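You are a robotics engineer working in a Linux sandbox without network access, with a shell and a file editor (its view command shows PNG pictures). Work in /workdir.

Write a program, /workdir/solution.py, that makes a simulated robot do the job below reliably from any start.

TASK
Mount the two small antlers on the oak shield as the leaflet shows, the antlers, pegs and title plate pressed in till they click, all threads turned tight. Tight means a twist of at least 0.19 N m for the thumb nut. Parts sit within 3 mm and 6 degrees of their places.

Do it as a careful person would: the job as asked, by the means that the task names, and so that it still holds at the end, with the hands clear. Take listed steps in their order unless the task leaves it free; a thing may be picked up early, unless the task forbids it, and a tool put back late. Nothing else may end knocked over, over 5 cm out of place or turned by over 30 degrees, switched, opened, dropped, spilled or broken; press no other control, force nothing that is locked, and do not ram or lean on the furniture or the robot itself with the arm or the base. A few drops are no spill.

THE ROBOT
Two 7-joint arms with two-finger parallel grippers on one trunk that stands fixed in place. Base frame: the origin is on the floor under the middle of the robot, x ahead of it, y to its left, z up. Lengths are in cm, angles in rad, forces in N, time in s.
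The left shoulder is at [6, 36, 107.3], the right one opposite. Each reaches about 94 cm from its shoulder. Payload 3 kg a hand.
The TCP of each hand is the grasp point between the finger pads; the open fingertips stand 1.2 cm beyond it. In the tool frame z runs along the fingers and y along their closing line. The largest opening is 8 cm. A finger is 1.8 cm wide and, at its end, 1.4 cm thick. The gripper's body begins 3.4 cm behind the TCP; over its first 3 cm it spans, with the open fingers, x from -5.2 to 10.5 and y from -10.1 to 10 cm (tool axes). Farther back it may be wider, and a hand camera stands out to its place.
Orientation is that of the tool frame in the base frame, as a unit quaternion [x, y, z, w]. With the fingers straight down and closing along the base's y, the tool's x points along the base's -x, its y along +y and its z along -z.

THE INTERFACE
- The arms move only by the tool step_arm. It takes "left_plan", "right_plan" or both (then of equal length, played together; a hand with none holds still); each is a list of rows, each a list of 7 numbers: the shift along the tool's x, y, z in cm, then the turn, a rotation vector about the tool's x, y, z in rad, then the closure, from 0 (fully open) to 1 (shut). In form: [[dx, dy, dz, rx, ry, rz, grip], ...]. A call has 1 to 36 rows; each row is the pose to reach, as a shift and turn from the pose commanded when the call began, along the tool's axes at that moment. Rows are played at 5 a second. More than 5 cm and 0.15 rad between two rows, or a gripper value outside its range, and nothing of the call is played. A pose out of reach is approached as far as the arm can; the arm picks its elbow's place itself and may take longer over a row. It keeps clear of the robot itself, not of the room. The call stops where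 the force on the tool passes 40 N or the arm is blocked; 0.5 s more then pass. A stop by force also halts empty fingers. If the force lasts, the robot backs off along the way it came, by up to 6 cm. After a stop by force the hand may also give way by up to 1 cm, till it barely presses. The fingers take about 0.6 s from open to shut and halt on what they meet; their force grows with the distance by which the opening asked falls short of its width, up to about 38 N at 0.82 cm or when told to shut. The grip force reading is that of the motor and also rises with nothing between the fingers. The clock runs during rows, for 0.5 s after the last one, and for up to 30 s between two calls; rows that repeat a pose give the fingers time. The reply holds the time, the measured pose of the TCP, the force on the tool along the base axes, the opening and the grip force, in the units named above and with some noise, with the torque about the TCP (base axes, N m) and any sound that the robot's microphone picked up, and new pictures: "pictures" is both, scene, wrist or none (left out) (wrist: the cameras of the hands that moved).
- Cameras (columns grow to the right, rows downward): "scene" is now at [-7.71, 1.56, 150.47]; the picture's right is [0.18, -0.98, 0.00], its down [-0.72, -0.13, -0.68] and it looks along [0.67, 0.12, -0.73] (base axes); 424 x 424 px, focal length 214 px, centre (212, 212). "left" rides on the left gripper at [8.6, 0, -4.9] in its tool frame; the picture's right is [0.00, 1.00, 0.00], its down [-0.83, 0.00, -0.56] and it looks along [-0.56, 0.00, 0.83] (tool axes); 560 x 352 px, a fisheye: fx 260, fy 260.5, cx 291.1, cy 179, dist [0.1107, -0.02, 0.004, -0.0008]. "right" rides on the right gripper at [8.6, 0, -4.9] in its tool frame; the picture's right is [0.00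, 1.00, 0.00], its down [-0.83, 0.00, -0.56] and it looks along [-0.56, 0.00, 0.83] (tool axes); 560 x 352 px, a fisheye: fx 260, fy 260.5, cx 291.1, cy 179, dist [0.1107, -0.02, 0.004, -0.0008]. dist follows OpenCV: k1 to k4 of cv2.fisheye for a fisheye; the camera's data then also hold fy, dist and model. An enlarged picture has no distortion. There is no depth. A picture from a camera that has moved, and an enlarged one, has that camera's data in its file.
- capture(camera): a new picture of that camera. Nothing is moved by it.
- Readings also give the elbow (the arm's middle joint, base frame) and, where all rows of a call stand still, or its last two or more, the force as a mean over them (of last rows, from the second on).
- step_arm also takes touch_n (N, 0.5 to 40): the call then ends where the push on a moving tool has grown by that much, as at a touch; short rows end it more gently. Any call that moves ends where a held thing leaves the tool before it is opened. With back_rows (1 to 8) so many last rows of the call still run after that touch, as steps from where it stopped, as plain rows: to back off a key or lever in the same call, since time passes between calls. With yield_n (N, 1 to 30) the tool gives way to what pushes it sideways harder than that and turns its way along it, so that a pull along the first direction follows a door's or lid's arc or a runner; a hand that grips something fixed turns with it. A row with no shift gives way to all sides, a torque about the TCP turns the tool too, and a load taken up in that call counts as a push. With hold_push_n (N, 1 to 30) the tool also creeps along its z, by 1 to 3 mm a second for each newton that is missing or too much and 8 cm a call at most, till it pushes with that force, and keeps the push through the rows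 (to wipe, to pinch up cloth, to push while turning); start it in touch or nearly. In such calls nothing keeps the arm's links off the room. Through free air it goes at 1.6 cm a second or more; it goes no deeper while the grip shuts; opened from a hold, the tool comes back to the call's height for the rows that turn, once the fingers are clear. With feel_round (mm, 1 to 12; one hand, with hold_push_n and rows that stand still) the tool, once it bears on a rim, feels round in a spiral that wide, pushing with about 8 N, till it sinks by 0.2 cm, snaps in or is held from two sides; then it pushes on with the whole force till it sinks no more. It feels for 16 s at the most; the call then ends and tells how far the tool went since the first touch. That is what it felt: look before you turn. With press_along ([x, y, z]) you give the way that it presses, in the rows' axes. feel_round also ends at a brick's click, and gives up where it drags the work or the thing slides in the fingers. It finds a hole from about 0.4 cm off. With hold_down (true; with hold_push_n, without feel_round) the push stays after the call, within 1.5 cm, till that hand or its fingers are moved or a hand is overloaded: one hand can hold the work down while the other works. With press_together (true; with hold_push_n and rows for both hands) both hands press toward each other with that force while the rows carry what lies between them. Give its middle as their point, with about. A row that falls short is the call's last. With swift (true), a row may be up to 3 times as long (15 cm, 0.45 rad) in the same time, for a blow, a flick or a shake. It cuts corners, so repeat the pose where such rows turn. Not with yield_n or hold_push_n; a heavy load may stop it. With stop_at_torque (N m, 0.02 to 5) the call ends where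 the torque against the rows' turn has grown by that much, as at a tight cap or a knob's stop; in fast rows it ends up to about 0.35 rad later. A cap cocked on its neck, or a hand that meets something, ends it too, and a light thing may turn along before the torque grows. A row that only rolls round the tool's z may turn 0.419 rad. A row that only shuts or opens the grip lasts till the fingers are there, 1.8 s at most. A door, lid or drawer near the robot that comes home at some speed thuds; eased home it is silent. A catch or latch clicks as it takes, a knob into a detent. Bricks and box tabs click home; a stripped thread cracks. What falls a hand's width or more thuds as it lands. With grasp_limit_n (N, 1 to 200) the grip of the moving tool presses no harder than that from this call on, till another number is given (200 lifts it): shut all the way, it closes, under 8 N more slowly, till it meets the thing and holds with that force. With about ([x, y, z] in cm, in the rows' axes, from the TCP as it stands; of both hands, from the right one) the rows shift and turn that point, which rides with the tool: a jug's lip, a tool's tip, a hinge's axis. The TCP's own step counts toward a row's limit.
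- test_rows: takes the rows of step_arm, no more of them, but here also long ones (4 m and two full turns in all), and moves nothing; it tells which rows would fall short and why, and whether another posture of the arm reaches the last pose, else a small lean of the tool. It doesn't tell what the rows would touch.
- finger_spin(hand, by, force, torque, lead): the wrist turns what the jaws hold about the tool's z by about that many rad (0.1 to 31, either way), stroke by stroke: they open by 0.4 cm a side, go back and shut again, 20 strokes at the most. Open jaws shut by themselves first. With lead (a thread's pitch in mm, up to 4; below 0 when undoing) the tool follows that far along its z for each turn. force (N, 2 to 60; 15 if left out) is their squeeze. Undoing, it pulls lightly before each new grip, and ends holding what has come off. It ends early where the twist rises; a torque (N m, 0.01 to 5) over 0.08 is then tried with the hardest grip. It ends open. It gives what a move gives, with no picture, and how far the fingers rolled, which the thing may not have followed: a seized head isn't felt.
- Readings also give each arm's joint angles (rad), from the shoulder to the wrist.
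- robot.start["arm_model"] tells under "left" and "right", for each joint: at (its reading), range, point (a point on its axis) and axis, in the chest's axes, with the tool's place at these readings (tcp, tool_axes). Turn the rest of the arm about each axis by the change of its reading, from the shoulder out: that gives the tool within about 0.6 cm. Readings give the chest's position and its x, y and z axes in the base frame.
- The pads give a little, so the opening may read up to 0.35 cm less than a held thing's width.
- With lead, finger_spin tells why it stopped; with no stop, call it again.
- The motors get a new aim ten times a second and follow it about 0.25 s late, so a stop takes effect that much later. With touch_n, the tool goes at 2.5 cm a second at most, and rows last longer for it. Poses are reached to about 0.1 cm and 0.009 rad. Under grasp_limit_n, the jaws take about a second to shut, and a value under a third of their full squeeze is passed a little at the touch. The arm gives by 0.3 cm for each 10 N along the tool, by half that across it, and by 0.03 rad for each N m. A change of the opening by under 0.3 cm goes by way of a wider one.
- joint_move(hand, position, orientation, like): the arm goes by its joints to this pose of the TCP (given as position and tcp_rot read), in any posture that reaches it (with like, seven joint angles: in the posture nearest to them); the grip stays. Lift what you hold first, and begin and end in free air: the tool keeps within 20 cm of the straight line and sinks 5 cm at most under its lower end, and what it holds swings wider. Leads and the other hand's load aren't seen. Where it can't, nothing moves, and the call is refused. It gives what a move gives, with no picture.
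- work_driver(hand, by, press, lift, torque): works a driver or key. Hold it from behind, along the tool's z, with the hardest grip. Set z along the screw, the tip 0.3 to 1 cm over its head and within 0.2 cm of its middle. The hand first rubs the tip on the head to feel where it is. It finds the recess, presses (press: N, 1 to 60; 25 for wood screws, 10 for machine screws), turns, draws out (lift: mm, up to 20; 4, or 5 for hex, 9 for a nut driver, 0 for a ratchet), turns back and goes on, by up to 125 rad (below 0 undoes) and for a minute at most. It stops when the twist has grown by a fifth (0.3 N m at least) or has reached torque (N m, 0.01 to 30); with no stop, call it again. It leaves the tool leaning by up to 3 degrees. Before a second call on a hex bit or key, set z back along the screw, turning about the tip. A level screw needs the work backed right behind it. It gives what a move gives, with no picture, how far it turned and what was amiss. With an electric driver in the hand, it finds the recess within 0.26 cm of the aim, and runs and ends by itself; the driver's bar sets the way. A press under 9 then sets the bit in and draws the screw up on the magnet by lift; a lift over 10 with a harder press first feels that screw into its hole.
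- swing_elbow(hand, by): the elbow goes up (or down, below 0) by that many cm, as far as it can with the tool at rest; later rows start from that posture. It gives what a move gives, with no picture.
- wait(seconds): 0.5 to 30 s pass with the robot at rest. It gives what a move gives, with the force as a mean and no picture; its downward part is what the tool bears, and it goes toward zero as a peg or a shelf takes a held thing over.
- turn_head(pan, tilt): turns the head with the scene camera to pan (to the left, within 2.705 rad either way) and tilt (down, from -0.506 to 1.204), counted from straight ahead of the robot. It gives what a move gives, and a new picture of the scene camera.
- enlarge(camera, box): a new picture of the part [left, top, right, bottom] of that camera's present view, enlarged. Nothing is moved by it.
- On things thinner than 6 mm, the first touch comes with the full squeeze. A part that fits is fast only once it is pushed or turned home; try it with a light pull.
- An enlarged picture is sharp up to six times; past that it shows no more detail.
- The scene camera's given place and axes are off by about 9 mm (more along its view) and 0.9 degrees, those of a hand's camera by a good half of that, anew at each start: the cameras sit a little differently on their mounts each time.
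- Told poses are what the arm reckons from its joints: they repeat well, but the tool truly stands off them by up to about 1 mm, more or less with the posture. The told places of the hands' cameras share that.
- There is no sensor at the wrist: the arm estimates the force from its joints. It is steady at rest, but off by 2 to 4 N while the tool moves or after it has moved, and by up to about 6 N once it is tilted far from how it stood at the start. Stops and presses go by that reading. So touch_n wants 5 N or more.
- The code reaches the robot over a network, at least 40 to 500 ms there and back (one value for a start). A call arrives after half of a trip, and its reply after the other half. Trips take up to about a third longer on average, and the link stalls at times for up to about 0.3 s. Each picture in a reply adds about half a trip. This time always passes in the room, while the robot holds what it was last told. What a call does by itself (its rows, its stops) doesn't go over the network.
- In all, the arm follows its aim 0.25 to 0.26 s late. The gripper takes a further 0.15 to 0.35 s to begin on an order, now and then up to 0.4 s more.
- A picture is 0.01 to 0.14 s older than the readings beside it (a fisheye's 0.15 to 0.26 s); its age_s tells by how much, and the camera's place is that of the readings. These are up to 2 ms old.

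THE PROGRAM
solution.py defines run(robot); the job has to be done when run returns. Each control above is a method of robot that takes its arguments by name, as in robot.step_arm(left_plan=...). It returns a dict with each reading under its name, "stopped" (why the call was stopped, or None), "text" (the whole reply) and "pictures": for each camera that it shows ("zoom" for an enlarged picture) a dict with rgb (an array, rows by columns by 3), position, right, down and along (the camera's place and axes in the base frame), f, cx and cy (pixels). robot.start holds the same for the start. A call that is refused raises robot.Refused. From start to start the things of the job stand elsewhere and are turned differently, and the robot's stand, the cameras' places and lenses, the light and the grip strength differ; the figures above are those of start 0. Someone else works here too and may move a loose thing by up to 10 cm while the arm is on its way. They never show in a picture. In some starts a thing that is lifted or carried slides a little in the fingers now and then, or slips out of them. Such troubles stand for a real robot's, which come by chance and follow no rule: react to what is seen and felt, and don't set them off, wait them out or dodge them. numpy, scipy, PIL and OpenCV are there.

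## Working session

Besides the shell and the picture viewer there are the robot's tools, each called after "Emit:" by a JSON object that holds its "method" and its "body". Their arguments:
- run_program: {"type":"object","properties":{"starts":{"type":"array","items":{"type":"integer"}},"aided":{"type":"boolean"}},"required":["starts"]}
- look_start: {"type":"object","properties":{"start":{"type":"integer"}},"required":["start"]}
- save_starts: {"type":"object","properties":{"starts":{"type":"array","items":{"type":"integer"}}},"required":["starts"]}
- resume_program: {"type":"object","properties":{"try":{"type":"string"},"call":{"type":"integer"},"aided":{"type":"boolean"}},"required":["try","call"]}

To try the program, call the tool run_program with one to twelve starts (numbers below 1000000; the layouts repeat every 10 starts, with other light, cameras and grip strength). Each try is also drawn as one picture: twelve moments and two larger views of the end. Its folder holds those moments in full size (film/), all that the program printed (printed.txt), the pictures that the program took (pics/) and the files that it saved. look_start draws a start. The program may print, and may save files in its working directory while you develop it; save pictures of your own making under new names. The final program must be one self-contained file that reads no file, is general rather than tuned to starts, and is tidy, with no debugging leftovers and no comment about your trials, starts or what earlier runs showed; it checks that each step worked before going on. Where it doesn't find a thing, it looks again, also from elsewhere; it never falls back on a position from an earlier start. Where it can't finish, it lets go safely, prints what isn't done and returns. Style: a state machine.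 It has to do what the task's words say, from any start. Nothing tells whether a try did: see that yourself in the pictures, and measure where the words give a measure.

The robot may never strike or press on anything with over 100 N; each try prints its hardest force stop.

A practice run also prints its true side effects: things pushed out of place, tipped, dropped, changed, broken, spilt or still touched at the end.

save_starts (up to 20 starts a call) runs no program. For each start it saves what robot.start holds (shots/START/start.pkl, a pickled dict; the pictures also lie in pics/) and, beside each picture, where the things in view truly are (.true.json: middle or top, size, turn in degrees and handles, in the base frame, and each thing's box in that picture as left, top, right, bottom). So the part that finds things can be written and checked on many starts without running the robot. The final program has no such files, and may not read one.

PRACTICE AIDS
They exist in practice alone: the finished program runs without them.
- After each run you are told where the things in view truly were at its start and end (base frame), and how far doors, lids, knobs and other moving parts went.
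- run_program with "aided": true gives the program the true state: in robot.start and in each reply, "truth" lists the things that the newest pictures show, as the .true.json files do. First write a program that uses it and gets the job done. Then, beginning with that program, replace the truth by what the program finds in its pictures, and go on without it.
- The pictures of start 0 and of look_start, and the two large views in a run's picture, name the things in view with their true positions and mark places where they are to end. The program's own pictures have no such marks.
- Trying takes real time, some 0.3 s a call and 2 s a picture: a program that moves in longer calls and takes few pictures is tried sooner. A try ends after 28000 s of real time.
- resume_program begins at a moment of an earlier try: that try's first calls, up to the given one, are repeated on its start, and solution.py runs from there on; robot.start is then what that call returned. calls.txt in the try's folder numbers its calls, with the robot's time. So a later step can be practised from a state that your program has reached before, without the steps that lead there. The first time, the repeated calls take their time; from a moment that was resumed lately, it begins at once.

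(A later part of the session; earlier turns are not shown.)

```bash
cd /workdir/dev; cat s6_bench.py
```

```text
# ---------------------------------------------------------------- the bench

KIT = ['shield', 'board', 'block', 'forked antler', 'three-point antler', 'pad', 'cover', 'tray', 'plate',
       'collar', 'collar', 'nut', 'nut', 'washer', 'washer', 'peg', 'peg', 'peg']     # large things first
GOOD = 0.62         # the share of a thing's edges that must agree with a picture


class Trouble(Exception):
    """A step did not go as it should."""


class Thing:
    def __init__(self, kind):
        self.kind, self.shape = kind, SHAPES[kind]
        self.pose = None            # where it was last seen
        self.known = False          # whether it is taken to be there still
        self.seat = None            # its pose on the shield, once it is mounted
        self.legible = 0.0          # how many good views say that it is not half a turn round from its pose

    @property
    def middle(self):
        return apply(self.pose, self.shape.middle)

    def read(self, view):
        """Turns its pose half round if its face says so, and tells whether it did."""
        if self.kind not in READERS or not view.faces(self.pose):
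            return False
        self.legible += READERS[self.kind](view, self.pose)
        if self.legible >= 0:
            return False
        self.pose, self.legible = self.pose @ flat(0, 0, 0, np.pi), -self.legible
        return True


class Bench:
    """The arms, and what is known of the things on the table."""

    def __init__(self, robot):
        self.arms = [Arm(robot, side, robot.start) for side in ('left', 'right')]
        self.things = [Thing(kind) for kind in KIT]
        self.shield, self.board = self.things[:2]
        self.table = AREA
        self.shunned = []           # hand poses in which something went wrong with the present part

    def covers(self, *but):
        but = [*but, *(arm.load for arm in self.arms)]
        return [(thing.shape, thing.pose) for thing in self.things if thing.known and thing not in but]

    def room(self, *but, floor=0.0):
        return Room(self.covers(*but), self.table[1, 0], floor, self.shunned)

    def airspace(self):
        """The room for long moves, which stay over anything that may have been put in the way unseen."""
        return self.room(floor=6.0 if self.shield.known else 15.0)

    def mounted(self):
        return [thing for thing in self.things if thing.seat is not None]

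    def loose(self):
        return [thing for thing in self.things if thing.seat is None and thing.kind in PARTS]

    def put(self, thing, T):
        sunk = TABLE - np.percentile(apply(T, thing.shape.body)[:, 2], 3)
        thing.pose, thing.known = shifted(T, max(sunk, 0) * UP), True
        for part in self.mounted() if thing is self.shield else ():
            part.pose = T @ part.seat

    # moving

    def lifts(self, arm, room, hands):
        """How far the hand with its load has to rise from each of some poses to be well clear."""
        lifts = room.hand_lifts(arm, hands, np.full(len(hands), min(arm.width, 8.0)), 3.0, (1.6,))[0]
        if arm.load:
            held = apply(inv(arm.grasp), arm.load.shape.body)
            lifts = np.maximum(lifts, room.lift(np.array([apply(T, held) for T in hands]), 2.0))
        return lifts + 1.5

    def travel(self, arm, goal):
        """Brings the hand over all that stands in the way to the pose goal, with the other hand out of the way."""
        for other in self.arms:
            if other is not arm:
                self.park(other)
        self.cruise(arm, goal)
        if arm.twisted:
            self.park(arm)
            self.cruise(arm, goal)

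    def cruise(self, arm, goal):
        way = np.array([arm.pose] + arm.way([goal], 2.0))
        lifts = self.lifts(arm, self.airspace() if norm((goal - arm.pose)[:2, 3]) > 4 else self.room(), way)
        height = (way[:, 2, 3] + lifts).max()
        corners = [shifted(T, max(height - T[2, 3], 0) * UP) for T in (arm.pose, goal)] if lifts.max() > 0 else []
        stops = [T for T, end in zip(corners, (arm.pose, goal)) if gap(T, end)[0] > 0.1]
        stopped = arm.go(*stops, goal, pace=3.0 if arm.load else 4.5)['stopped']
        if stopped:
            raise Trouble(stopped)
        if gap(arm.pose, goal)[0] > 0.3 or gap(arm.pose, goal)[1] > 0.03:
            arm.settle(goal)

    def park(self, arm):
        home = hand_pose(arm.shoulder + [36.0, 0.0, -4.0], 0.0)
        if gap(arm.pose, home)[0] > 3:
            self.cruise(arm, home)
        if arm.twisted:
            arm.untwist()

    def peer(self, arm, point, distance, yaw, lean=0.0):
        """A picture of the point from that far off, the hand turned to yaw and leaning as much as its reach asks."""
        side, room = np.cross(unit((point - arm.shoulder) * [1, 1, 0]), UP), self.airspace()
        for turn, more in product((0.0, 0.4, -0.4), (0.0, 0.15, 0.3, 0.45, 0.6)):
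            T = hand_pose((0, 0, 0), yaw + turn, min(lean + more, 0.7) * side)
            T = shifted(T, point - apply(T @ MOUNT, [0, 0, distance]))
            T = shifted(T, max(self.lifts(arm, room, T[None]).item(), 0) * UP)
            if arm.strain(T) < 2.5:
                if not arm.load:
                    arm.aim_jaws(8.0)
                self.travel(arm, T)
                return [arm.look()]
        return []

    def circle_round(self, arm, point, distance, turns):
        """Pictures of a point from several sides, each taken when it is asked for."""
        for turn in turns:
            yield from self.peer(arm, point, distance, arm.bearing(point, -UP) + turn)

    # seeing

    def match(self, thing, T, views, span, sigma, step=0.2, pivot=None):
        riders = self.mounted() if thing is self.shield else []
        covers = self.covers(thing, *riders)
        covers += [finger for arm in self.arms if arm.load is thing for finger in fingers(arm.pose, arm.width)]
        return fit(thing.shape, T, views, span, sigma, pivot, covers, step, [(part.shape, part.seat) for part in riders])

    def locate(self, thing, view):
        """Measures anew where a thing lies that is about where it was; tells whether the view shows it."""
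        shield = thing is self.shield
        turn = 0.0 if not thing.shape.turns and tilt_of(thing.pose) < 0.3 else 0.05 + 0.3 / thing.shape.radius
        tilt = 0.004 if shield else 0.04 if 'antler' in thing.kind else 0.015
        sigma = [0.5, 0.5, 0.04, tilt, tilt, turn]
        best = self.match(thing, thing.pose, [view], [0.3, 0.3, 0, 0, 0, 0.2 * turn], sigma)
        if best.match < 0.7:
            wide = self.match(thing, thing.pose, [view], [1.6, 1.6, 0, 0, 0, 1.5 * turn], sigma)
            best = wide if wide.match > best.match + 0.05 else best
        if best.match < (0.48 if shield else GOOD) or best.seen < 0.2:
            return False
        self.put(thing, lying(best.pose, TABLE) if shield else best.pose)
        return True

    def best_views(self, thing, T, views):
        points, covers = apply(T, spread(thing.shape.body, 20)), self.covers(thing)
        return sorted(views, key=lambda view: -view.shows(points, covers).mean() * view.scale(T[:3, 3]))[:4]

    def accept(self, thing, T, views):
        self.put(thing, T if thing.kind in PARTS else lying(T, TABLE))
        thing.legible = 0.0
        for view in self.best_views(thing, T, views):
            thing.read(view)

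    def find(self, thing, views, box):
        """Looks for a thing that lies as usual within the box; tells whether the views show it."""
        shape, shield, found = thing.shape, thing is self.shield, []
        if thing.kind == 'tray':
            guesses = [(0.5, flat(*sheet.pose[:2, 3], TABLE, yaw_of(sheet.pose)) @ flat(0, y, 0))
                       for sheet in self.things if sheet.kind in ('pad', 'cover') and sheet.known for y in (-4.5, 4.5)]
        else:
            scan = Scan(views, box, shape, self.covers(thing, *(self.mounted() if shield else ())))
            guesses = scan.guesses(shape.ups[0], 4, (0, 1.6) if thing.kind in ('pad', 'cover') else (0,))
        if shield:
            guesses += [(score, shifted(thing.pose, apply(T, shape.middle) - thing.middle)) for score, T in guesses[:3]]
        for score, T in guesses:
            some, reach = self.best_views(thing, T, views), 2.4 if shield else 0.8
            best = self.match(thing, T, some, [reach, reach, 0, 0, 0, 0.12 * (shape.turns > 0)],
                              [1, 1, 0.05, 0.01, 0.01, 0.2], 0.25)
            if thing.kind == 'plate' or 'antler' in thing.kind:
                free = self.match(thing, best.pose, some, [0.6, 0.6, 0.9, 0, 0, 0], [1, 1, 0.6, 0.1, 0.1, 0.2], 0.25)
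                best = free if free.match > best.match + 0.03 else best
            if best.match > (0.48 if shield else GOOD) and best.seen > 0.3:
                found.append((score + best.match, best.pose))
        if found:
            self.accept(thing, max(found, key=lambda entry: entry[0])[1], views)
        return bool(found)

    def make_out(self, thing, T, views):
        """How sure one can be of a part that lies in any way about the place of T, and its likeliest pose."""
        shape, views, found = thing.shape, self.best_views(thing, T, views), []
        box = apply(T, shape.middle)[:2] + (shape.radius + 2.5) * np.array([[-1], [1]])
        scan = Scan(views, box, shape, self.covers(thing), 0.12 + 0.02 * shape.radius)
        starts = [T] + [pose for up in shape.ups for _, pose in scan.guesses(up, 3)]
        for pose in starts + scan.climb(starts, 5):
            best = self.match(thing, pose, views, [0.5, 0.5, 0.25, 0, 0, 0.6 / shape.radius],
                              [0.5, 0.5, 0.5, 0.15, 0.15, 0.3], 0.25)
            best = self.match(thing, best.pose, views, [0] * 6, [0.5, 0.5, 0.5, 0.2, 0.2, 0.2], 0.15)
            fits = [(0.0, best)] + [(0.04, self.match(thing, rest, views, [0] * 6, [0.5, 0.5, 0.5, 0.01, 0.01, 0.2], 0.15))
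                                    for rest in shape.levelled(best.pose)]
            for sure, one in fits:
                found.append((sure + self.sureness(thing, one, scan), one.pose))
        return max(found, key=lambda entry: entry[0])

    def sureness(self, thing, one, scan):
        """How well a fit agrees with edges and colours, less if it floats, doubles its twin or lacks its lettering."""
        T, body = one.pose, apply(one.pose, spread(thing.shape.body, 150))
        shown = sum(sight.share for sight in one.sights) / len(scan.views)
        afloat = (body[:, 2] - relief(scan.covers, body[:, :2], 0.2)).min()
        twin = any(shape is thing.shape and shape.apart(T, pose) < 1.0 for shape, pose in scan.covers)
        blank = [0.6 - max(lettering(view, T)) for view in scan.views if thing.kind == 'plate' and view.faces(T)]
        return (one.match * min(1.0, 0.45 + shown) + 0.5 * scan.agreement(T[None])[0]
                - 0.15 * np.clip(afloat - 0.3, 0, 2) - twin - max(min(blank, default=0.0), 0.0))

    def leads(self, thing, views, box):
        """What the views show of a part that may lie in any way within the box: (sureness, pose), the best first."""
        shape, places = thing.shape, [] if thing.pose is None else [thing.pose]
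        scan = Scan(views, box, shape, self.covers(thing))
        for _, T in sorted((guess for up in shape.ups for guess in scan.guesses(up, 5)), key=lambda guess: -guess[0]):
            if len(places) < 6 and all(norm(apply(T, shape.middle) - apply(other, shape.middle)) > 2.5 for other in places):
                places.append(T)
        if shape.colour == self.shield.shape.colour:
            fits = [self.match(thing, T, self.best_views(thing, T, views), [6, 6, 0, 0, 0, 0.2], [2, 2, 0.5, 0.1, 0.1, 0.3], 0.3)
                    for T in (self.shield.pose @ flat(0, -2, FACE, yaw) for yaw in np.arange(8) * np.pi / 8)]
            places += [one.pose for one in sorted(fits, key=lambda one: -one.match)[:2]]
        return sorted((self.make_out(thing, T, views) for T in places), key=lambda lead: -lead[0])

    def track_down(self, thing, views, box):
        """Takes a close look at the likeliest places of a part, and tells whether it is at one of them."""
        for sure, T in self.leads(thing, views, box)[:3]:
            middle = apply(T, thing.shape.middle)
            close = list(self.circle_round(self.nearest_arm(middle), middle, 14 + thing.shape.radius,
                                           (1.0, -1.0, 2.8) if sure > 0.6 else ()))
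            for view in close:
                self.recheck(view, middle)
            if close:
                sure, T = self.make_out(thing, T, close)
            if sure > 0.92:
                self.accept(thing, T, close or views)
                return True
        return False

    def sweep(self, arm, turn=0.0):
        """Pictures of the arm's side of the table: a row from the near edge, then a row from farther out."""
        ys = arm.shoulder[1] + np.array([-22.0, 0.0, 22.0] if arm.sign > 0 else [40.0, 18.0])
        spots = [((71.0, y, TABLE), 36.0, turn, 0.0) for y in ys]
        spots += [((77.0, y, TABLE), 34.0, turn + np.pi, 0.5) for y in ys[::-1]]
        return [view for point, *rest in spots for view in self.peer(arm, np.array(point), *rest)]

    def sight(self, thing, views):
        """Finds a large flat thing in the view that shows it best; views disagree till their camera is checked."""
        fits = [self.match(thing, T, [view], [1.0, 1.0, 1.2, 0, 0, 0.1], [1, 1, 1, 0.02, 0.02, 0.2], 0.3)
                for view in views for _, T in Scan([view], AREA, thing.shape).guesses(UP, 3)]
        fits = [f for f in fits if f.seen > 0.6 and f.match > GOOD]
        if not fits:
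            raise Trouble(f'no {thing.kind} is to be seen')
        self.put(thing, lying(max(fits, key=lambda f: f.match + 0.3 * f.seen).pose, TABLE))

    def adjust(self, arm, thing, views):
        """Finds how the arm's camera sits by looking at a flat thing from all round; gives the new views."""
        close = list(self.circle_round(arm, thing.middle, 20.0, (-2.3, -0.8, 0.7, 2.2)))
        for reach, lift in ((3.0, 2.0), (1.0, 0.5), (0.3, 0.0), (0.0, 0.0)):
            fits = [self.match(thing, thing.pose, [view], [reach, reach, lift, 0, 0, 0.015 * reach],
                               [1, 1, 1, 0.02, 0.02, 0.05], 0.3) for view in views + close]
            fits = [f for f in fits if f.seen > 0.5 and f.match > 0.5]
            if len(fits) < 4:
                raise Trouble(f'the {thing.kind} shows too badly to check the camera by')
            thing.pose = calibrate(arm.camera, [f.sights[0] for f in fits], thing.pose, not lift)
        if np.median([gap(f.pose, thing.pose)[0] for f in fits[-3:]]) > 0.2:
            raise Trouble(f'the pictures of the {thing.kind} disagree')
        return close

    def survey(self, turn):
        """Sets up both cameras and finds all that can be seen."""
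        views = []
        for thing in self.things:
            thing.known = False
        for arm, mark in zip(self.arms, (self.shield, self.board)):
            own = self.sweep(arm, turn)
            learn_table(arm.camera, own)
            self.sight(mark, own)
            views += own + self.adjust(arm, mark, own)
        self.table = find_table(views)
        for thing in self.things[2:]:
            self.find(thing, views, self.table + [[-1], [1]])

    def nearest_arm(self, point):
        return min(self.arms, key=lambda arm: norm(arm.shoulder - point) - 8 * arm.sign)

    def search(self, thing):
        """Looks for a missing thing: round where it was last seen, then all over the table, twice."""
        thing.known, bounds = False, self.table + [[-1], [1]]
        find = self.find if thing is self.shield else self.track_down
        if thing.pose is not None:
            point = np.r_[np.clip(thing.middle[:2], *(self.table + [[4], [-4]])), TABLE + 1]
            views = list(self.circle_round(self.nearest_arm(point), point, 25.0, (2.0, 0.0, -2.0)))
            if views and find(thing, views, np.clip(point[:2] + [[-24], [24]], *bounds)):
                return True
        return any(find(thing, [view for arm in self.arms for view in self.sweep(arm, turn)], bounds) for turn in (0.0, 1.3))

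    def study(self, thing):
        """Looks at a part from several sides till it is clear which way round it lies, if that matters and shows."""
        if thing.kind in READERS and tilt_of(thing.pose) < 1.0:
            views = self.circle_round(self.nearest_arm(thing.middle), thing.middle, 19.0, (0.0, 1.4, -1.4, 2.5, -2.5))
            while thing.legible < 3.0 and (view := next(views, None)):
                if self.locate(thing, view):
                    thing.read(view)

    def recheck(self, view, point, but=None):
        """Marks as missing the loose things about the point that the view should show but does not."""
        for thing in self.loose():
            if thing.known and thing is not but and norm(thing.middle - point) < 12 + thing.shape.radius:
                still = self.match(thing, thing.pose, [view], [0.4, 0.4, 0, 0, 0, 0], [0.5, 0.5, 0.1, 0.02, 0.02, 0.05])
                thing.known = still.match > 0.35 or still.seen < 0.85
```

```bash
cd /workdir/dev; sed -n 1,260p s7_job.py
```

```text
# ---------------------------------------------------------------- the job

SNUG = 0.25         # N m; a nut needs 0.19
TIGHT = 0.5         # N m; more than the hardest grip passes on, as the wrist reads twists only roughly
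TRIES = 20          # plans for each part

# How far a held thing is looked for along and about the tool's axes, and how far off it is expected to be
FLAT_HOLD = (0.2, 0.1, 0.1, 0.0, 0.04, 0.0), (0.3, 0.08, 0.1, 0.02, 0.1, 0.02)
FLAT_SLIP = (1.2, 0.0, 1.2, 0.0, 0.5, 0.0), (1.2, 0.3, 0.4, 0.08, 0.4, 0.08)
BENT_HOLD = (0.1, 0.1, 0.1, 0.04, 0.08, 0.04), (0.1, 0.08, 0.1, 0.04, 0.06, 0.04)
BENT_SLIP = (0.5, 0.0, 0.5, 0.12, 0.45, 0.12), (0.3, 0.1, 0.3, 0.1, 0.4, 0.1)


class Job:
    """The state machine. Each state is a method that gives the next state, or None at the end."""

    def __init__(self, robot):
        self.robot, self.bench = robot, Bench(robot)
        self.steps = [(kind, seat) for kind, part in PARTS.items() for seat in part.seats]
        self.tries = 0
        self.surveyed = False
        self.thing = self.plan = None
        self.arm = self.bench.arms[0]
        self.taken = None           # the tool's pose in the held thing's frame, as it was grasped or last slid
        self.seen = False           # whether the last picture showed how the held thing sits
        self.failed = None          # the state in which something went wrong since the last grasp
        self.retried = False        # whether the held thing has had a second try

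    def run(self):
        state = self.survey
        while state:
            try:
                state = state()
            except (Trouble, self.robot.Refused) as trouble:
                print(f'{state.__name__}: {trouble}')
                self.failed, self.tries = state, self.tries + 1
                state = None if state == self.finish else self.recover if self.tries < TRIES else self.finish

    @property
    def part(self):
        return PARTS[self.steps[0][0]]

    @property
    def seat(self):
        return self.bench.shield.pose @ self.steps[0][1]

    def height(self):
        return (self.thing.pose - self.seat)[2, 3]

    def astray(self, thing, seat):
        """How far the thing's lower end is from standing straight over the seat."""
        return thing.shape.apart(thing.pose, shifted(seat, (thing.pose - seat)[2, 3] * UP), 0.7)

    def seated(self, thing):
        """Whether the thing is on or in its seat, if perhaps not all the way."""
        return self.astray(thing, self.seat) < 0.6 and (thing.pose - self.seat)[2, 3] < self.part.entry - 0.2

    # deciding

    def survey(self):
        self.bench.survey(0.5 * self.tries)
        self.surveyed, self.tries = True, 0
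        return self.choose

    def find_missing(self):
        """Looks for all that is missing, and tells whether the next step can be taken."""
        bench = self.bench
        for thing in [bench.shield] + bench.loose():
            if not thing.known and thing is not self.arm.load and not bench.search(thing):
                print(f'the {thing.kind} is nowhere to be seen')
                if thing is bench.shield or thing.kind == self.steps[0][0]:
                    return False
        return True

    def choose(self):
        bench = self.bench
        if not self.steps or self.tries >= TRIES or not self.find_missing():
            return self.finish
        kind = self.steps[0][0]
        screwing = any(kind == 'nut' for kind, _ in self.steps)
        if overreach(bench.arms[0], bench.shield.pose).max() > (0.6 if screwing else 3.0):
            return self.draw
        things = [thing for thing in bench.loose() if thing.kind == kind]
        for thing in things:
            if self.seated(thing) and (self.failed != self.check or self.part.ending == 'screw' or self.arm.clicked):
                self.thing = thing
                return self.check
        for thing in things:
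            bench.study(thing)
        plans = [(self.route(thing), thing) for thing in things]
        if any(plan for plan, _ in plans):
            self.plan, self.thing = min((pair for pair in plans if pair[0]), key=lambda pair: pair[0].cost)
            return self.pick
        self.tries += 1
        for thing in things:
            others = [other for other in bench.loose() if other.known and other is not thing]
            for other in sorted(others, key=lambda other: norm(other.middle - thing.middle) - other.shape.radius)[:2]:
                if self.route(thing, other) and self.plan_aside(other, [(other.shape, other.pose)]):
                    return self.pick
        self.thing = things[0]
        raise Trouble(f'no hand can bring the {kind} to its place')

    def route(self, thing, *absent, held=None):
        """A plan for the next step of the thing toward its seat, as if the things absent were not there."""
        bench = self.bench
        return plan_part(bench.arms, bench.room(thing, *absent), bench.table, thing.kind, thing.pose, self.seat, held)

    def plan_aside(self, thing, barred):
        """Plans to move a thing to a free spot outside the (shape, pose) pairs barred; tells whether it can be."""
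        bench = self.bench
        picks = first_holds(bench.arms, bench.room(thing), thing.kind, thing.pose, False)
        room = Room(bench.covers() + barred, bench.table[1, 0])
        self.thing, self.plan = thing, plan_down(picks, room, bench.table, thing.kind, thing.pose)
        return self.plan is not None

    def draw(self):
        """Draws the shield nearer by a stud, so that an upright hand reaches the nuts."""
        bench, shield = self.bench, self.bench.shield
        arm = self.arm = bench.arms[0]
        self.tries += 1
        stud, shift, way = plan_draw(arm, shield.pose, bench.room(shield, *bench.mounted(), *bench.loose()),
                                     bench.room(shield, *bench.mounted()))
        swept = [(shield.shape, T) for T in way[::-2]]
        for thing in bench.loose():
            if thing.known and Room(swept, np.inf).lift(apply(thing.pose, thing.shape.body) * [1, 1, 0] + TABLE * UP, 1.0) > 0.1:
                if self.plan_aside(thing, swept):
                    return self.pick
        nuts = [part for part in bench.mounted() if part.kind == 'nut' and norm(part.seat[:2, 3] - stud[:2]) < 1]
        places = [(stud, level(line, 0)[0], 2.4 if nuts else 0.6, (0.0, 0.4, 0.8), 0.0) for line in circle(1, n=24)[:12]]
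        ends = [Options(arm, bench.room(shield, *nuts), [T], pinches(shield.shape, places), 2.0)
                for T in (shield.pose, shifted(shield.pose, shift))]
        ends[0].costs += ends[1].costs
        cost, _, k = ends[0].best()
        if not np.isfinite(cost):
            raise Trouble('the shield is out of reach')
        self.thing, grasps = shield, ends[0].grasps
        if self.reach_for(grasps.poses[k], grasps.widths[k] + 2.0):
            arm.jaws(0.0, 30)
            arm.go(shifted(arm.pose, shift), pace=0.4, touch_n=15)
            bench.put(shield, way[-1])
            self.let_go(arm, grasps.widths[k] + 2.0)
            shield.known = bench.locate(shield, arm.look())
        return self.choose

    # fetching

    def reach_for(self, grasp, opening):
        """Brings the open fingers round the thing, looking on the way; tells whether it lay where it was thought to."""
        bench, arm, thing, planned = self.bench, self.arm, self.thing, self.thing.pose
        arm.aim_jaws(opening)
        bench.travel(arm, backed(planned @ grasp, 9.0))
        for back in (3.5, 0.0, None):
            view, others = arm.look(), [other for other in bench.loose() if other.known]
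            thing.known = bench.locate(thing, view)
            if thing.known and back and not self.tries:
                bench.recheck(view, thing.middle, thing)
            turned = thing.known and thing.read(view)
            if turned or gap(planned @ grasp, thing.pose @ grasp)[0] > 0.6 or not all(
                    other.known for other in (thing, *others)):
                arm.go(backed(planned @ grasp, 9.0))
                self.tries += 1
                return False
            if back is not None or gap(arm.pose, thing.pose @ grasp)[0] > 0.12:
                self.creep(arm, backed(thing.pose @ grasp, back or 0.0), 0.3 if back else 0.08)
        return True

    def creep(self, arm, goal, within):
        """Moves the hand a short way through free air, and stops at a touch."""
        for _ in range(3):
            arm.go(goal, pace=0.5, touch_n=8)
            if gap(arm.pose, goal)[0] < within:
                return
        if gap(arm.pose, goal)[0] > 0.3:
            raise Trouble('the hand is held up')

    def pick(self):
        thing, plan = self.thing, self.plan
        arm = self.arm = plan.arm
        options = Options(arm, self.bench.room(thing), holdable(thing.shape, thing.pose),
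                          Grasps([plan.grasp], [plan.width], [0]))
        thing.pose = options.poses[options.best()[1]]
        if not self.reach_for(plan.grasp, plan.width + SPARE):
            return self.choose
        self.close_on(arm, thing.pose, plan)
        self.failed, self.retried = None, False
        return self.onward()

    def close_on(self, arm, T, plan):
        """Shuts the arm's fingers on the thing, which stands at T, and goes over to that plan."""
        thing = self.thing
        arm.jaws(0.0, PARTS[thing.kind].squeeze)
        if not -0.55 < arm.width - plan.width < 0.35:
            raise Trouble(f'the fingers did not close on the {thing.kind} as they should')
        off = (inv(arm.pose) @ T @ plan.grasp)[1, 3]
        arm.hold(thing, shifted(T, -off * arm.pose[:3, 1]))
        self.arm, self.plan, self.taken, self.seen, arm.clicked = arm, plan, arm.grasp, True, False

    @property
    def hold(self):
        return self.arm, Grasps([self.arm.grasp], [self.plan.width], [0])

    def onward(self):
        """The state in which the plan goes on, once the thing is in the hand."""
        return self.hand_over if self.plan.then else self.insert if self.plan.spot is None else self.set_down

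    def carry(self, goal):
        """Brings the held thing to the pose goal, and gives a picture by which its place in the hand is known."""
        self.bench.travel(self.arm, goal @ self.arm.grasp)
        return self.eye_load()

    def eye_load(self):
        """Measures how the thing sits between the fingers, where it may have slid; gives the picture."""
        arm, thing, view = self.arm, self.thing, self.arm.look()
        if not arm.load or arm.width < self.plan.width - 0.8:
            arm.load = None
            raise Trouble(f'the {thing.kind} has left the hand')
        view.load, pivot, taken = (), backed(arm.pose, -0.55), arm.pose @ inv(self.taken)
        bent = 'antler' in thing.kind
        best = self.bench.match(thing, taken, [view], *(BENT_HOLD if bent else FLAT_HOLD), 0.1, pivot)
        if bent or best.match < 0.7:
            wide = self.bench.match(thing, taken, [view], *(BENT_SLIP if bent else FLAT_SLIP), 0.12, pivot)
            if wide.match > best.match + (0.1 if bent else 0.15):
                best, self.taken = wide, inv(wide.pose) @ arm.pose
        self.seen = best.match > (GOOD if bent else 0.45)
        if self.seen:
            thing.pose = best.pose
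            if thing.read(view) or not bent or best.match > 0.9 and best.seen > 0.5:
                self.taken = inv(thing.pose) @ arm.pose
            arm.hold(thing, thing.pose)
        view.load = [(thing.shape, inv(arm.grasp))]
        return view

    def let_go(self, arm, opening, back=9.0):
        arm.load = None
        arm.jaws(opening)
        arm.go(backed(arm.pose, 2.0), backed(arm.pose, back), pace=1.5)

    def hand_over(self):
        """Holds the thing out to the other hand, which takes it and goes on."""
        bench, giver, thing, plan, then = self.bench, self.arm, self.thing, self.plan, self.plan.then
        taker, self.tries = then.arm, self.tries + 1
        self.carry(shifted(thing.pose, bench.lifts(giver, bench.airspace(), giver.pose[None]).clip(0) * UP))
        bench.park(taker)
        spots = meetings(bench.airspace(), bench.table, thing.shape,
                         (giver, plan.grasp, plan.width), (taker, then.grasp, then.width))
        spot = next((T for cost, T in spots if np.isfinite(cost) and giver.reaches(T @ plan.grasp)
                     and taker.reaches(backed(T @ then.grasp, 14.0), T @ then.grasp)), None)
        if spot is None:
            raise Trouble(f'the hands cannot meet to pass the {thing.kind}')
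        bench.cruise(giver, spot @ plan.grasp)
        self.eye_load()
        T = min(thing.shape.alike(thing.pose), key=lambda T: gap(T, spot)[1])
        if not self.seen or not hands_clear((inv(T) @ giver.pose, plan.width), (then.grasp, then.width)):
            raise Trouble(f'the other hand cannot get at the {thing.kind}')
        taker.aim_jaws(then.width + SPARE)
        bench.cruise(taker, backed(T @ then.grasp, 14.0))
        try:
            for back, within in ((3.0, 0.3), (0.0, 0.08)):
```

```bash
cd /workdir/dev; sed -n 261,520p s7_job.py; cat dbg.py
```

```text
                self.creep(taker, backed(T @ then.grasp, back), within)
            self.close_on(taker, T, then)
        except Trouble:
            self.let_go(taker, then.width + SPARE, 14.0)
            raise
        self.let_go(giver, plan.width + SPARE, 14.0)
        return self.go_on

    def go_on(self):
        """Plans anew for a thing that is in the hand."""
        self.eye_load()
        plan = self.seen and self.thing.kind == self.steps[0][0] and self.route(self.thing, held=self.hold)
        if not plan:
            raise Trouble(f'as it is held, the {self.thing.kind} gets no nearer to its place')
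        self.plan = plan
        return self.onward()

    def set_down(self):
        """Lays the held thing on a free spot of the table, for a new grasp."""
        arm, thing, spot = self.arm, self.thing, self.plan.spot
        view = self.carry(shifted(spot, (2.5 if self.seen else 2.5 + thing.shape.radius) * UP))
        self.bench.recheck(view, thing.middle, thing)
        if gap(thing.pose, spot)[1] > 2.5:
            spot = spot @ flat(0, 0, 0, np.pi)
        hand = spot @ arm.grasp
        if self.seen:
            arm.settle(shifted(hand, 1.0 * UP))
        arm.go(shifted(hand, -0.3 * UP), pace=0.15, touch_n=5)
        thing.pose = spot
        self.let_go(arm, self.plan.width + 0.7)
        thing.known = self.bench.locate(thing, arm.look())
        self.tries += 1
        return self.choose

    # mounting

    def seating(self, loyalty):
        """The held part's pose in its seat that suits the hand, and how high over it the fingers must stop."""
        thing, seat = self.thing, self.seat
        if not thing.shape.turns:
            seat = frame(seat[:3, 3], swing(thing.pose[:3, 2], UP) @ thing.pose[:3, :3])
        options = Options(self.arm, self.bench.room(), seatings(thing.kind, seat), self.hold[1], 0.7, self.part.drop + 0.25)
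        options.costs += [[loyalty * gap(T, thing.pose)[1]] for T in options.poses]
        cost, i, _ = options.best()
        if not np.isfinite(cost):
            raise Trouble(f'as it is held, the {thing.kind} does not go to its place')
        return options.poses[i], min(options.lifts[i, 0], self.part.drop)

    def see_shield(self, view):
        """Measures the shield anew, and tells whether the view showed it; if not, it is looked for."""
        if self.bench.locate(self.bench.shield, view):
            return True
        if not self.bench.search(self.bench.shield):
            raise Trouble('the shield is nowhere to be seen')
        return False

    def line_up(self, view):
        """Brings the held part just over its seat; gives that seat and the height at which to let go."""
        arm, thing = self.arm, self.thing
        for _ in range(6):
            if not self.seen:
                raise Trouble(f'the {thing.kind} is not in the hand as it was')
            seat, lift = self.seating(2.0 * self.see_shield(view))
            over = shifted(seat, (self.part.entry + 0.45) * UP)
            shift, turn = gap(thing.pose, over)
            if shift > 2.0 or turn > 0.25:
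                view = self.carry(shifted(over, 0.5 * UP))
                continue
            near = self.astray(thing, seat) < 0.4
            arm.settle(over @ arm.grasp)
            if near:
                return seat, lift
            view = self.eye_load()
        raise Trouble(f'the {thing.kind} cannot be brought over its place')

    def lower(self, lift):
        """Lowers the part to lift over its seat, feeling for the way if it bears on the rim."""
        arm, felt = self.arm, False
        for _ in range(3):
            if arm.clicked or not arm.load or self.height() < lift + 0.12:
                return
            if arm.go(shifted(arm.pose, (lift - self.height()) * UP), pace=0.25, touch_n=6)['stopped'] and arm.load:
                if self.height() > self.part.entry - 0.35 and not felt:
                    arm.feel(8.0, 3.0)
                    felt = True
                elif self.part.ending == 'click':
                    return

    def insert(self):
        arm, part, thing = self.arm, self.part, self.thing
        view = self.carry(shifted(self.seating(0.0)[0], (part.entry + 1.0) * UP))
        for _ in range(4):
            seat, lift = self.line_up(view)
            for stage in [part.entry - 0.9, lift] if part.entry > 3 else [lift]:
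                self.lower(stage)
                if arm.clicked:
                    return self.release
                self.bench.locate(self.bench.shield, self.eye_load())
                limit = part.entry - 0.35 if part.ending == 'click' else stage + 0.35
                if self.height() > limit or self.astray(thing, frame(self.seat[:3, 3], seat[:3, :3])) > 0.6:
                    break
            else:
                return self.push_home if part.ending == 'click' else self.release
            arm.go(shifted(arm.pose, max(part.entry + 1.0 - self.height(), 0.7) * UP), pace=1.0)
            view = self.eye_load()
        raise Trouble(f'the {thing.kind} does not go into its place')

    def push_home(self):
        """Pushes harder and harder, with a slight rocking, till the part clicks."""
        arm = self.arm
        for force, sway in ((10, 0.0), (16, 0.0), (16, 0.15), (24, 0.15), (30, 0.0)):
            if arm.load and not arm.clicked:
                arm.push(force, sway)
        if arm.load and not arm.clicked and not self.part.top:
            raise Trouble(f'the {self.thing.kind} does not click')
        return self.release

    def release(self):
        self.let_go(self.arm, self.plan.width + 0.7)
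        return self.check

    def misfit(self):
        """How far over its seat the part is at its highest, or None if it is not on the way to it."""
        bench, thing, arm = self.bench, self.thing, self.arm
        near = [arm.look()] if gap(arm.pose, self.seat)[0] < 18 else []
        for view in chain(near, bench.circle_round(arm, self.seat[:3, 3], 20.0, (1.5, -1.5, 0.0))):
            if self.see_shield(view):
                seat = min(thing.shape.alike(self.seat), key=lambda T: gap(T, thing.pose)[1])
                fits = [bench.match(thing, shifted(seat, up * UP), [view], [0, 0, up, 0, tilt, 0],
                                    [0.06, 0.06, 0.5, 0.03, 0.05, 0.02], 0.1, shifted(seat, up * UP))
                        for up, tilt in ((0, 0), (self.part.entry / 2, 0.1))]
                best = fits[1] if fits[1].match > fits[0].match + 0.06 else fits[0]
                if best.match > 0.5:
                    thing.pose = best.pose
                    thing.read(view)
                    if thing.kind in READERS and gap(thing.pose, self.seat)[1] > 2:
                        return None
                    return (apply(best.pose, thing.shape.body) - apply(seat, thing.shape.body))[:, 2].max()
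        return None

    def check(self):
        """Looks whether the part is in its seat, and presses on it with the fingertips if it stands proud."""
        part = self.part
        for presses in range(3):
            proud = self.misfit()
            if proud is None:
                raise Trouble(f'the {self.thing.kind} is not in its place')
            if part.ending == 'screw' and proud < 0.45:
                return self.screw
            if proud < (0.35 if part.ending == 'rest' else 0.6 if self.arm.clicked else -np.inf):
                return self.done
            if presses < 2 and part.top:
                self.press(proud, 10 if part.ending == 'rest' else 25 + 8 * presses)
        raise Trouble(f'the {self.thing.kind} does not sit right')

    def press(self, proud, force):
        arm, (height, opening) = self.arm, self.part.top
        tips = [hand_pose(height * UP, yaw) @ twist([0, 0, 0, 0, lean, 0]) @ flat(np.clip(4 * lean, -0.8, 0.8), 0, -1.2)
                for yaw in np.arange(12) * np.pi / 6 for lean in np.arange(-0.6, 0.7, 0.15)]
        options = Options(arm, self.bench.room(self.thing), [self.seat],
                          Grasps(tips, [opening] * len(tips), [0] * len(tips)), 0.0)
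        cost, _, k = options.best()
        if not np.isfinite(cost):
            raise Trouble(f'there is no room to press on the {self.thing.kind}')
        arm.jaws(opening)
        self.bench.travel(arm, shifted(options.hands[0, k], (proud + 1.0) * UP))
        arm.go(shifted(options.hands[0, k], -(0.3 + 0.04 * force) * UP), pace=0.15, touch_n=force)
        arm.go(backed(arm.pose, 9.0))
        arm.jaws(5.0)

    def screw(self):
        """Spins the nut down with an upright hand, centred anew each time, and tightens it with the hardest grip."""
        bench, snug = self.bench, False
        arm = self.arm = bench.arms[0]
        for n in range(8):
            point = apply(self.seat, 1.4 * UP)
            hand = hand_pose(point, arm.bearing(point, -UP))
            arm.aim_jaws(3.6)
            if gap(arm.pose, hand)[0] > 1.5:
                self.thing.pose = self.seat
                bench.travel(arm, backed(hand, 3.0))
            if not self.see_shield(arm.look()):
                continue
            self.creep(arm, frame(apply(self.seat, 1.4 * UP), hand[:3, :3]), 0.08)
            if not snug:
                snug = arm.spin(15.0, 20 if n < 3 else 60, SNUG)
                continue
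            arm.spin(2.0, 60, TIGHT)
            arm.go(backed(arm.pose, 9.0))
            proud = self.misfit()
            if proud is not None and proud < 0.2 - THREAD:
                return self.done
            snug = False
        raise Trouble('the nut does not come tight')

    def done(self):
        kind, seat = self.steps.pop(0)
        self.thing.seat = shifted(seat, -THREAD * UP) if kind == 'nut' else seat
        self.thing.known, self.bench.shunned = True, []
        self.bench.put(self.bench.shield, self.bench.shield.pose)
        self.thing, self.failed, self.tries, self.arm.clicked = None, None, 0, False
        return self.choose

    # when things go wrong

    def recover(self):
        """Tries again with what the hand still holds, or lays it down; else backs off and counts the thing as missing."""
        bench, arm, thing = self.bench, self.arm, self.thing
        if not self.surveyed:
            self.tries += 4
            return self.survey
        bench.shunned.append(arm.pose)
        mounting = self.failed in (self.insert, self.push_home)
        if mounting and (arm.clicked or not arm.load and self.astray(thing, self.seat) < 1.0):
            return self.release
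        if arm.load:
            self.find_missing()
            if self.seen and not self.retried and self.failed != self.go_on:
                self.retried = True
                return self.go_on
            plan = plan_down([self.hold], bench.room(), bench.table, thing.kind, thing.pose)
            if plan:
                self.plan = plan
                return self.set_down
            self.lay_down()
        else:
            self.let_go(arm, arm.width + 1.0)
        if thing:
            thing.known = False
        return self.choose

    def lay_down(self):
        """Lowers the held thing where it is till it touches, and lets go."""
        arm = self.arm
        arm.go(shifted(arm.pose, (TABLE - arm.pose[2, 3]) * UP), pace=0.5, touch_n=6)
        self.let_go(arm, arm.width + 1.0)

    def finish(self):
        left = [kind for kind, _ in self.steps]
        print('not mounted: ' + ', '.join(left) if left else 'all parts are mounted')
        if self.arm.load:
            self.lay_down()
        for arm in self.bench.arms:
            self.bench.park(arm)
        return None


def run(robot):
    Job(robot).run()


# ---- debugging
import pickle, time, traceback
np.set_printoptions(precision=2,suppress=True,linewidth=200)
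LOG=[]; OUT=[]; JL=[]; DBG={'tag':'','job':None}
KIND={'oak shield':'shield','backing pad':'pad','walnut block':'block','leather cover':'cover','thick washer':'washer','brass collar':'collar','thumb nut':'nut','title plate':'plate','hanging peg':'peg','forked antler':'forked antler','three-point antler':'three-point antler'}
_print=print
def note(*a): OUT.append(f"{DBG['R'].n:4d} "+' '.join(str(x) for x in a))
def print(*a): note('PRINT',*a); _print(DBG['R'].n,DBG['tag'],*[str(x)[:110] for x in a])
class Spy:
    def __init__(s,r): s.r=r; s.start=r.start; s.Refused=r.Refused; s.n=0; s.truth=r.start.get('truth'); s.last=r.start
    def __getattr__(s,name):
        f=getattr(s.r,name)
        def g(**k):
            j=DBG['job']
            r=f(**k); s.n+=1; s.last=r
            if r.get('truth'): s.truth=r['truth']
            for c,p in (r.get('pictures') or {}).items():
                h=k.get('camera',c); arm=[a for a in j.bench.arms if a.side==h][0]
                q=dict(p); q['rgb']=cv2.imencode('.png',p['rgb'])[1]
                LOG.append(dict(n=s.n,cam=c,hand=h,pic=q,truth=r.get('truth'),tag=DBG['tag'],width=arm.width,fits=[],load=[(arm.load.kind,inv(arm.grasp))] if arm.load else []))
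            if name in('step_arm','finger_spin','joint_move'):
                hh=k.get('hand') or ('left' if 'left_plan' in k else 'right'); JL.append(f"{s.n} {DBG['tag']} {name} {hh[0]} {np.array(r[hh+'_joint angles'])} {np.array(r[hh+'_position'])}")
                h=k.get('hand') or ('left' if 'left_plan' in k else 'right'); o={a:b for a,b in k.items() if not a.endswith('_plan') and a not in('hand','press_along')}
                extra=[l for l in r['text'].split('\n') if not l.startswith(('left_','right_','chest','head','time','left joints','right joints','taken'))]
                if o or extra: note('   ',h[0],o,np.array(r[h+'_position']),'w',r[h+'_width'],'F',np.array(r[h+'_contact_force']),'Tz',r[h+'_ft_torque'][2],' | '.join(extra).replace('the commanded pose','cp').replace('the force on the tool changed by as much as was asked; cp now lies on the row\'s line, as far along as the tool got','TOUCH')[:230])
            return r
        return g
def snapshot(j):
    b=j.bench
    return dict(things=[(t.kind,t.pose,t.known,t.seat,t.legible) for t in b.things],table=b.table,cams=[(a.camera.fix,a.camera.table,a.camera.rise) for a in b.arms],steps=len(j.steps))
SNAP={}
def _wrap_state(name):
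    f=getattr(Job,name)
    def g(self,*a,**k):
        DBG['tag']=(self.steps[0][0][:6] if self.steps else 'end')+'.'+name; t=time.time()
        if name=='choose': SNAP[DBG['R'].n]=snapshot(self)
        note('==',DBG['tag'],'tries',self.tries,'t',DBG['R'].last.get('time'))
        r=f(self,*a,**k)
        if name=='survey': note('   cams',[(x.camera.fix[:3,3],np.degrees(rotvec(x.camera.fix[:3,:3])),round(x.camera.rise,2)) for x in self.bench.arms],'unknown',[t.kind for t in self.bench.things if not t.known])
        if name=='choose' and r==self.pick or name=='go_on':
            p=self.plan; note('   plan',p.arm.side,round(p.cost,1),'w',round(p.width,2),'at',self.thing.pose[:3,3],'G',p.grasp[:3,3],p.grasp[:3,2],'HAND' if p.then else '','spot',None if p.spot is None else p.spot[:3,3],round(time.time()-t,1),'s')
        return r
    g.__name__=name; setattr(Job,name,g)
for _n in 'survey choose draw pick hand_over go_on set_down insert push_home release check screw done recover finish'.split(): _wrap_state(_n)
_fit=fit
def fit(shape,T,views,span,sigma,*a,**k):
    f=_fit(shape,T,views,span,sigma,*a,**k); kind=[n for n,s in SHAPES.items() if s is shape][0]
    if len(views)==1 and LOG and not DBG['tag'].endswith('survey'):
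        LOG[-1]['fits'].append((kind,T,f.pose,f.match,f.seen)); LOG[-1]['fix']=views[0].camera.fix
        c=apply(f.pose,shape.middle if kind!='shield' else [0,.77,3.5]); tr=[t for t in (LOG[-1]['truth'] or []) if KIND.get(t['name'])==kind]; e=''
        if tr and 'antler' not in kind:
            t=min(tr,key=lambda t:norm(np.array(t['centre'])-c)); e=f"err {c-t['centre']} tilt {np.degrees(tilt_of(f.pose)):.1f}/{t['tilt']}"
        note('      fit',kind,f'm{f.match:.2f} s{f.seen:.2f} d',apply(f.pose,shape.middle)-apply(T,shape.middle),np.degrees(rotvec(f.pose[:3,:3]@T[:3,:3].T)).round(1),e)
    elif len(views)>1: note('      multi',kind,f'm{f.match:.2f} s{f.seen:.2f}',f.pose[:3,3],f.pose[2,:3],round(np.degrees(yaw_of(f.pose))))
    return f
def run(robot):
    R=DBG['R']=Spy(robot); j=DBG['job']=Job(R); t=time.time()
    try:
        if RESUME:
            s=pickle.loads(RESUME); b=j.bench; b.table=s['table']; j.steps=[t for t in j.steps if not ONLY or t[0][:3] in ONLY]; j.steps=j.steps[len(j.steps)-s['steps']:]; j.surveyed=True
            for th,(k,p,kn,se,le) in zip(b.things,s['things']): th.pose,th.known,th.seat,th.legible=p,kn,se,le
            for a,(fx,tb,ri) in zip(b.arms,s['cams']): a.camera.fix,a.camera.table,a.camera.rise=fx,tb,ri; a.aim_jaws(a.width)
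            R.n=s['n']; j.survey=j.choose
        if ONLY: j.steps=[s for s in j.steps if s[0][:3] in ONLY]
        if STOP_AT:
            ch=j.choose
            def choose(): return None if j.steps and j.steps[0][0]==STOP_AT else ch()
            j.choose=choose
        j.run()
    except Exception: note(traceback.format_exc()); _print(traceback.format_exc()[-900:])
    finally:
        open('joints.txt','w').write('\n'.join(JL)+'\n'); open('trace.txt','w').write('\n'.join(OUT)+'\n'); pickle.dump(LOG,open('log.pkl','wb')); pickle.dump(SNAP,open('snap.pkl','wb')); _print('real',round(time.time()-t),'pics',len(LOG))
```

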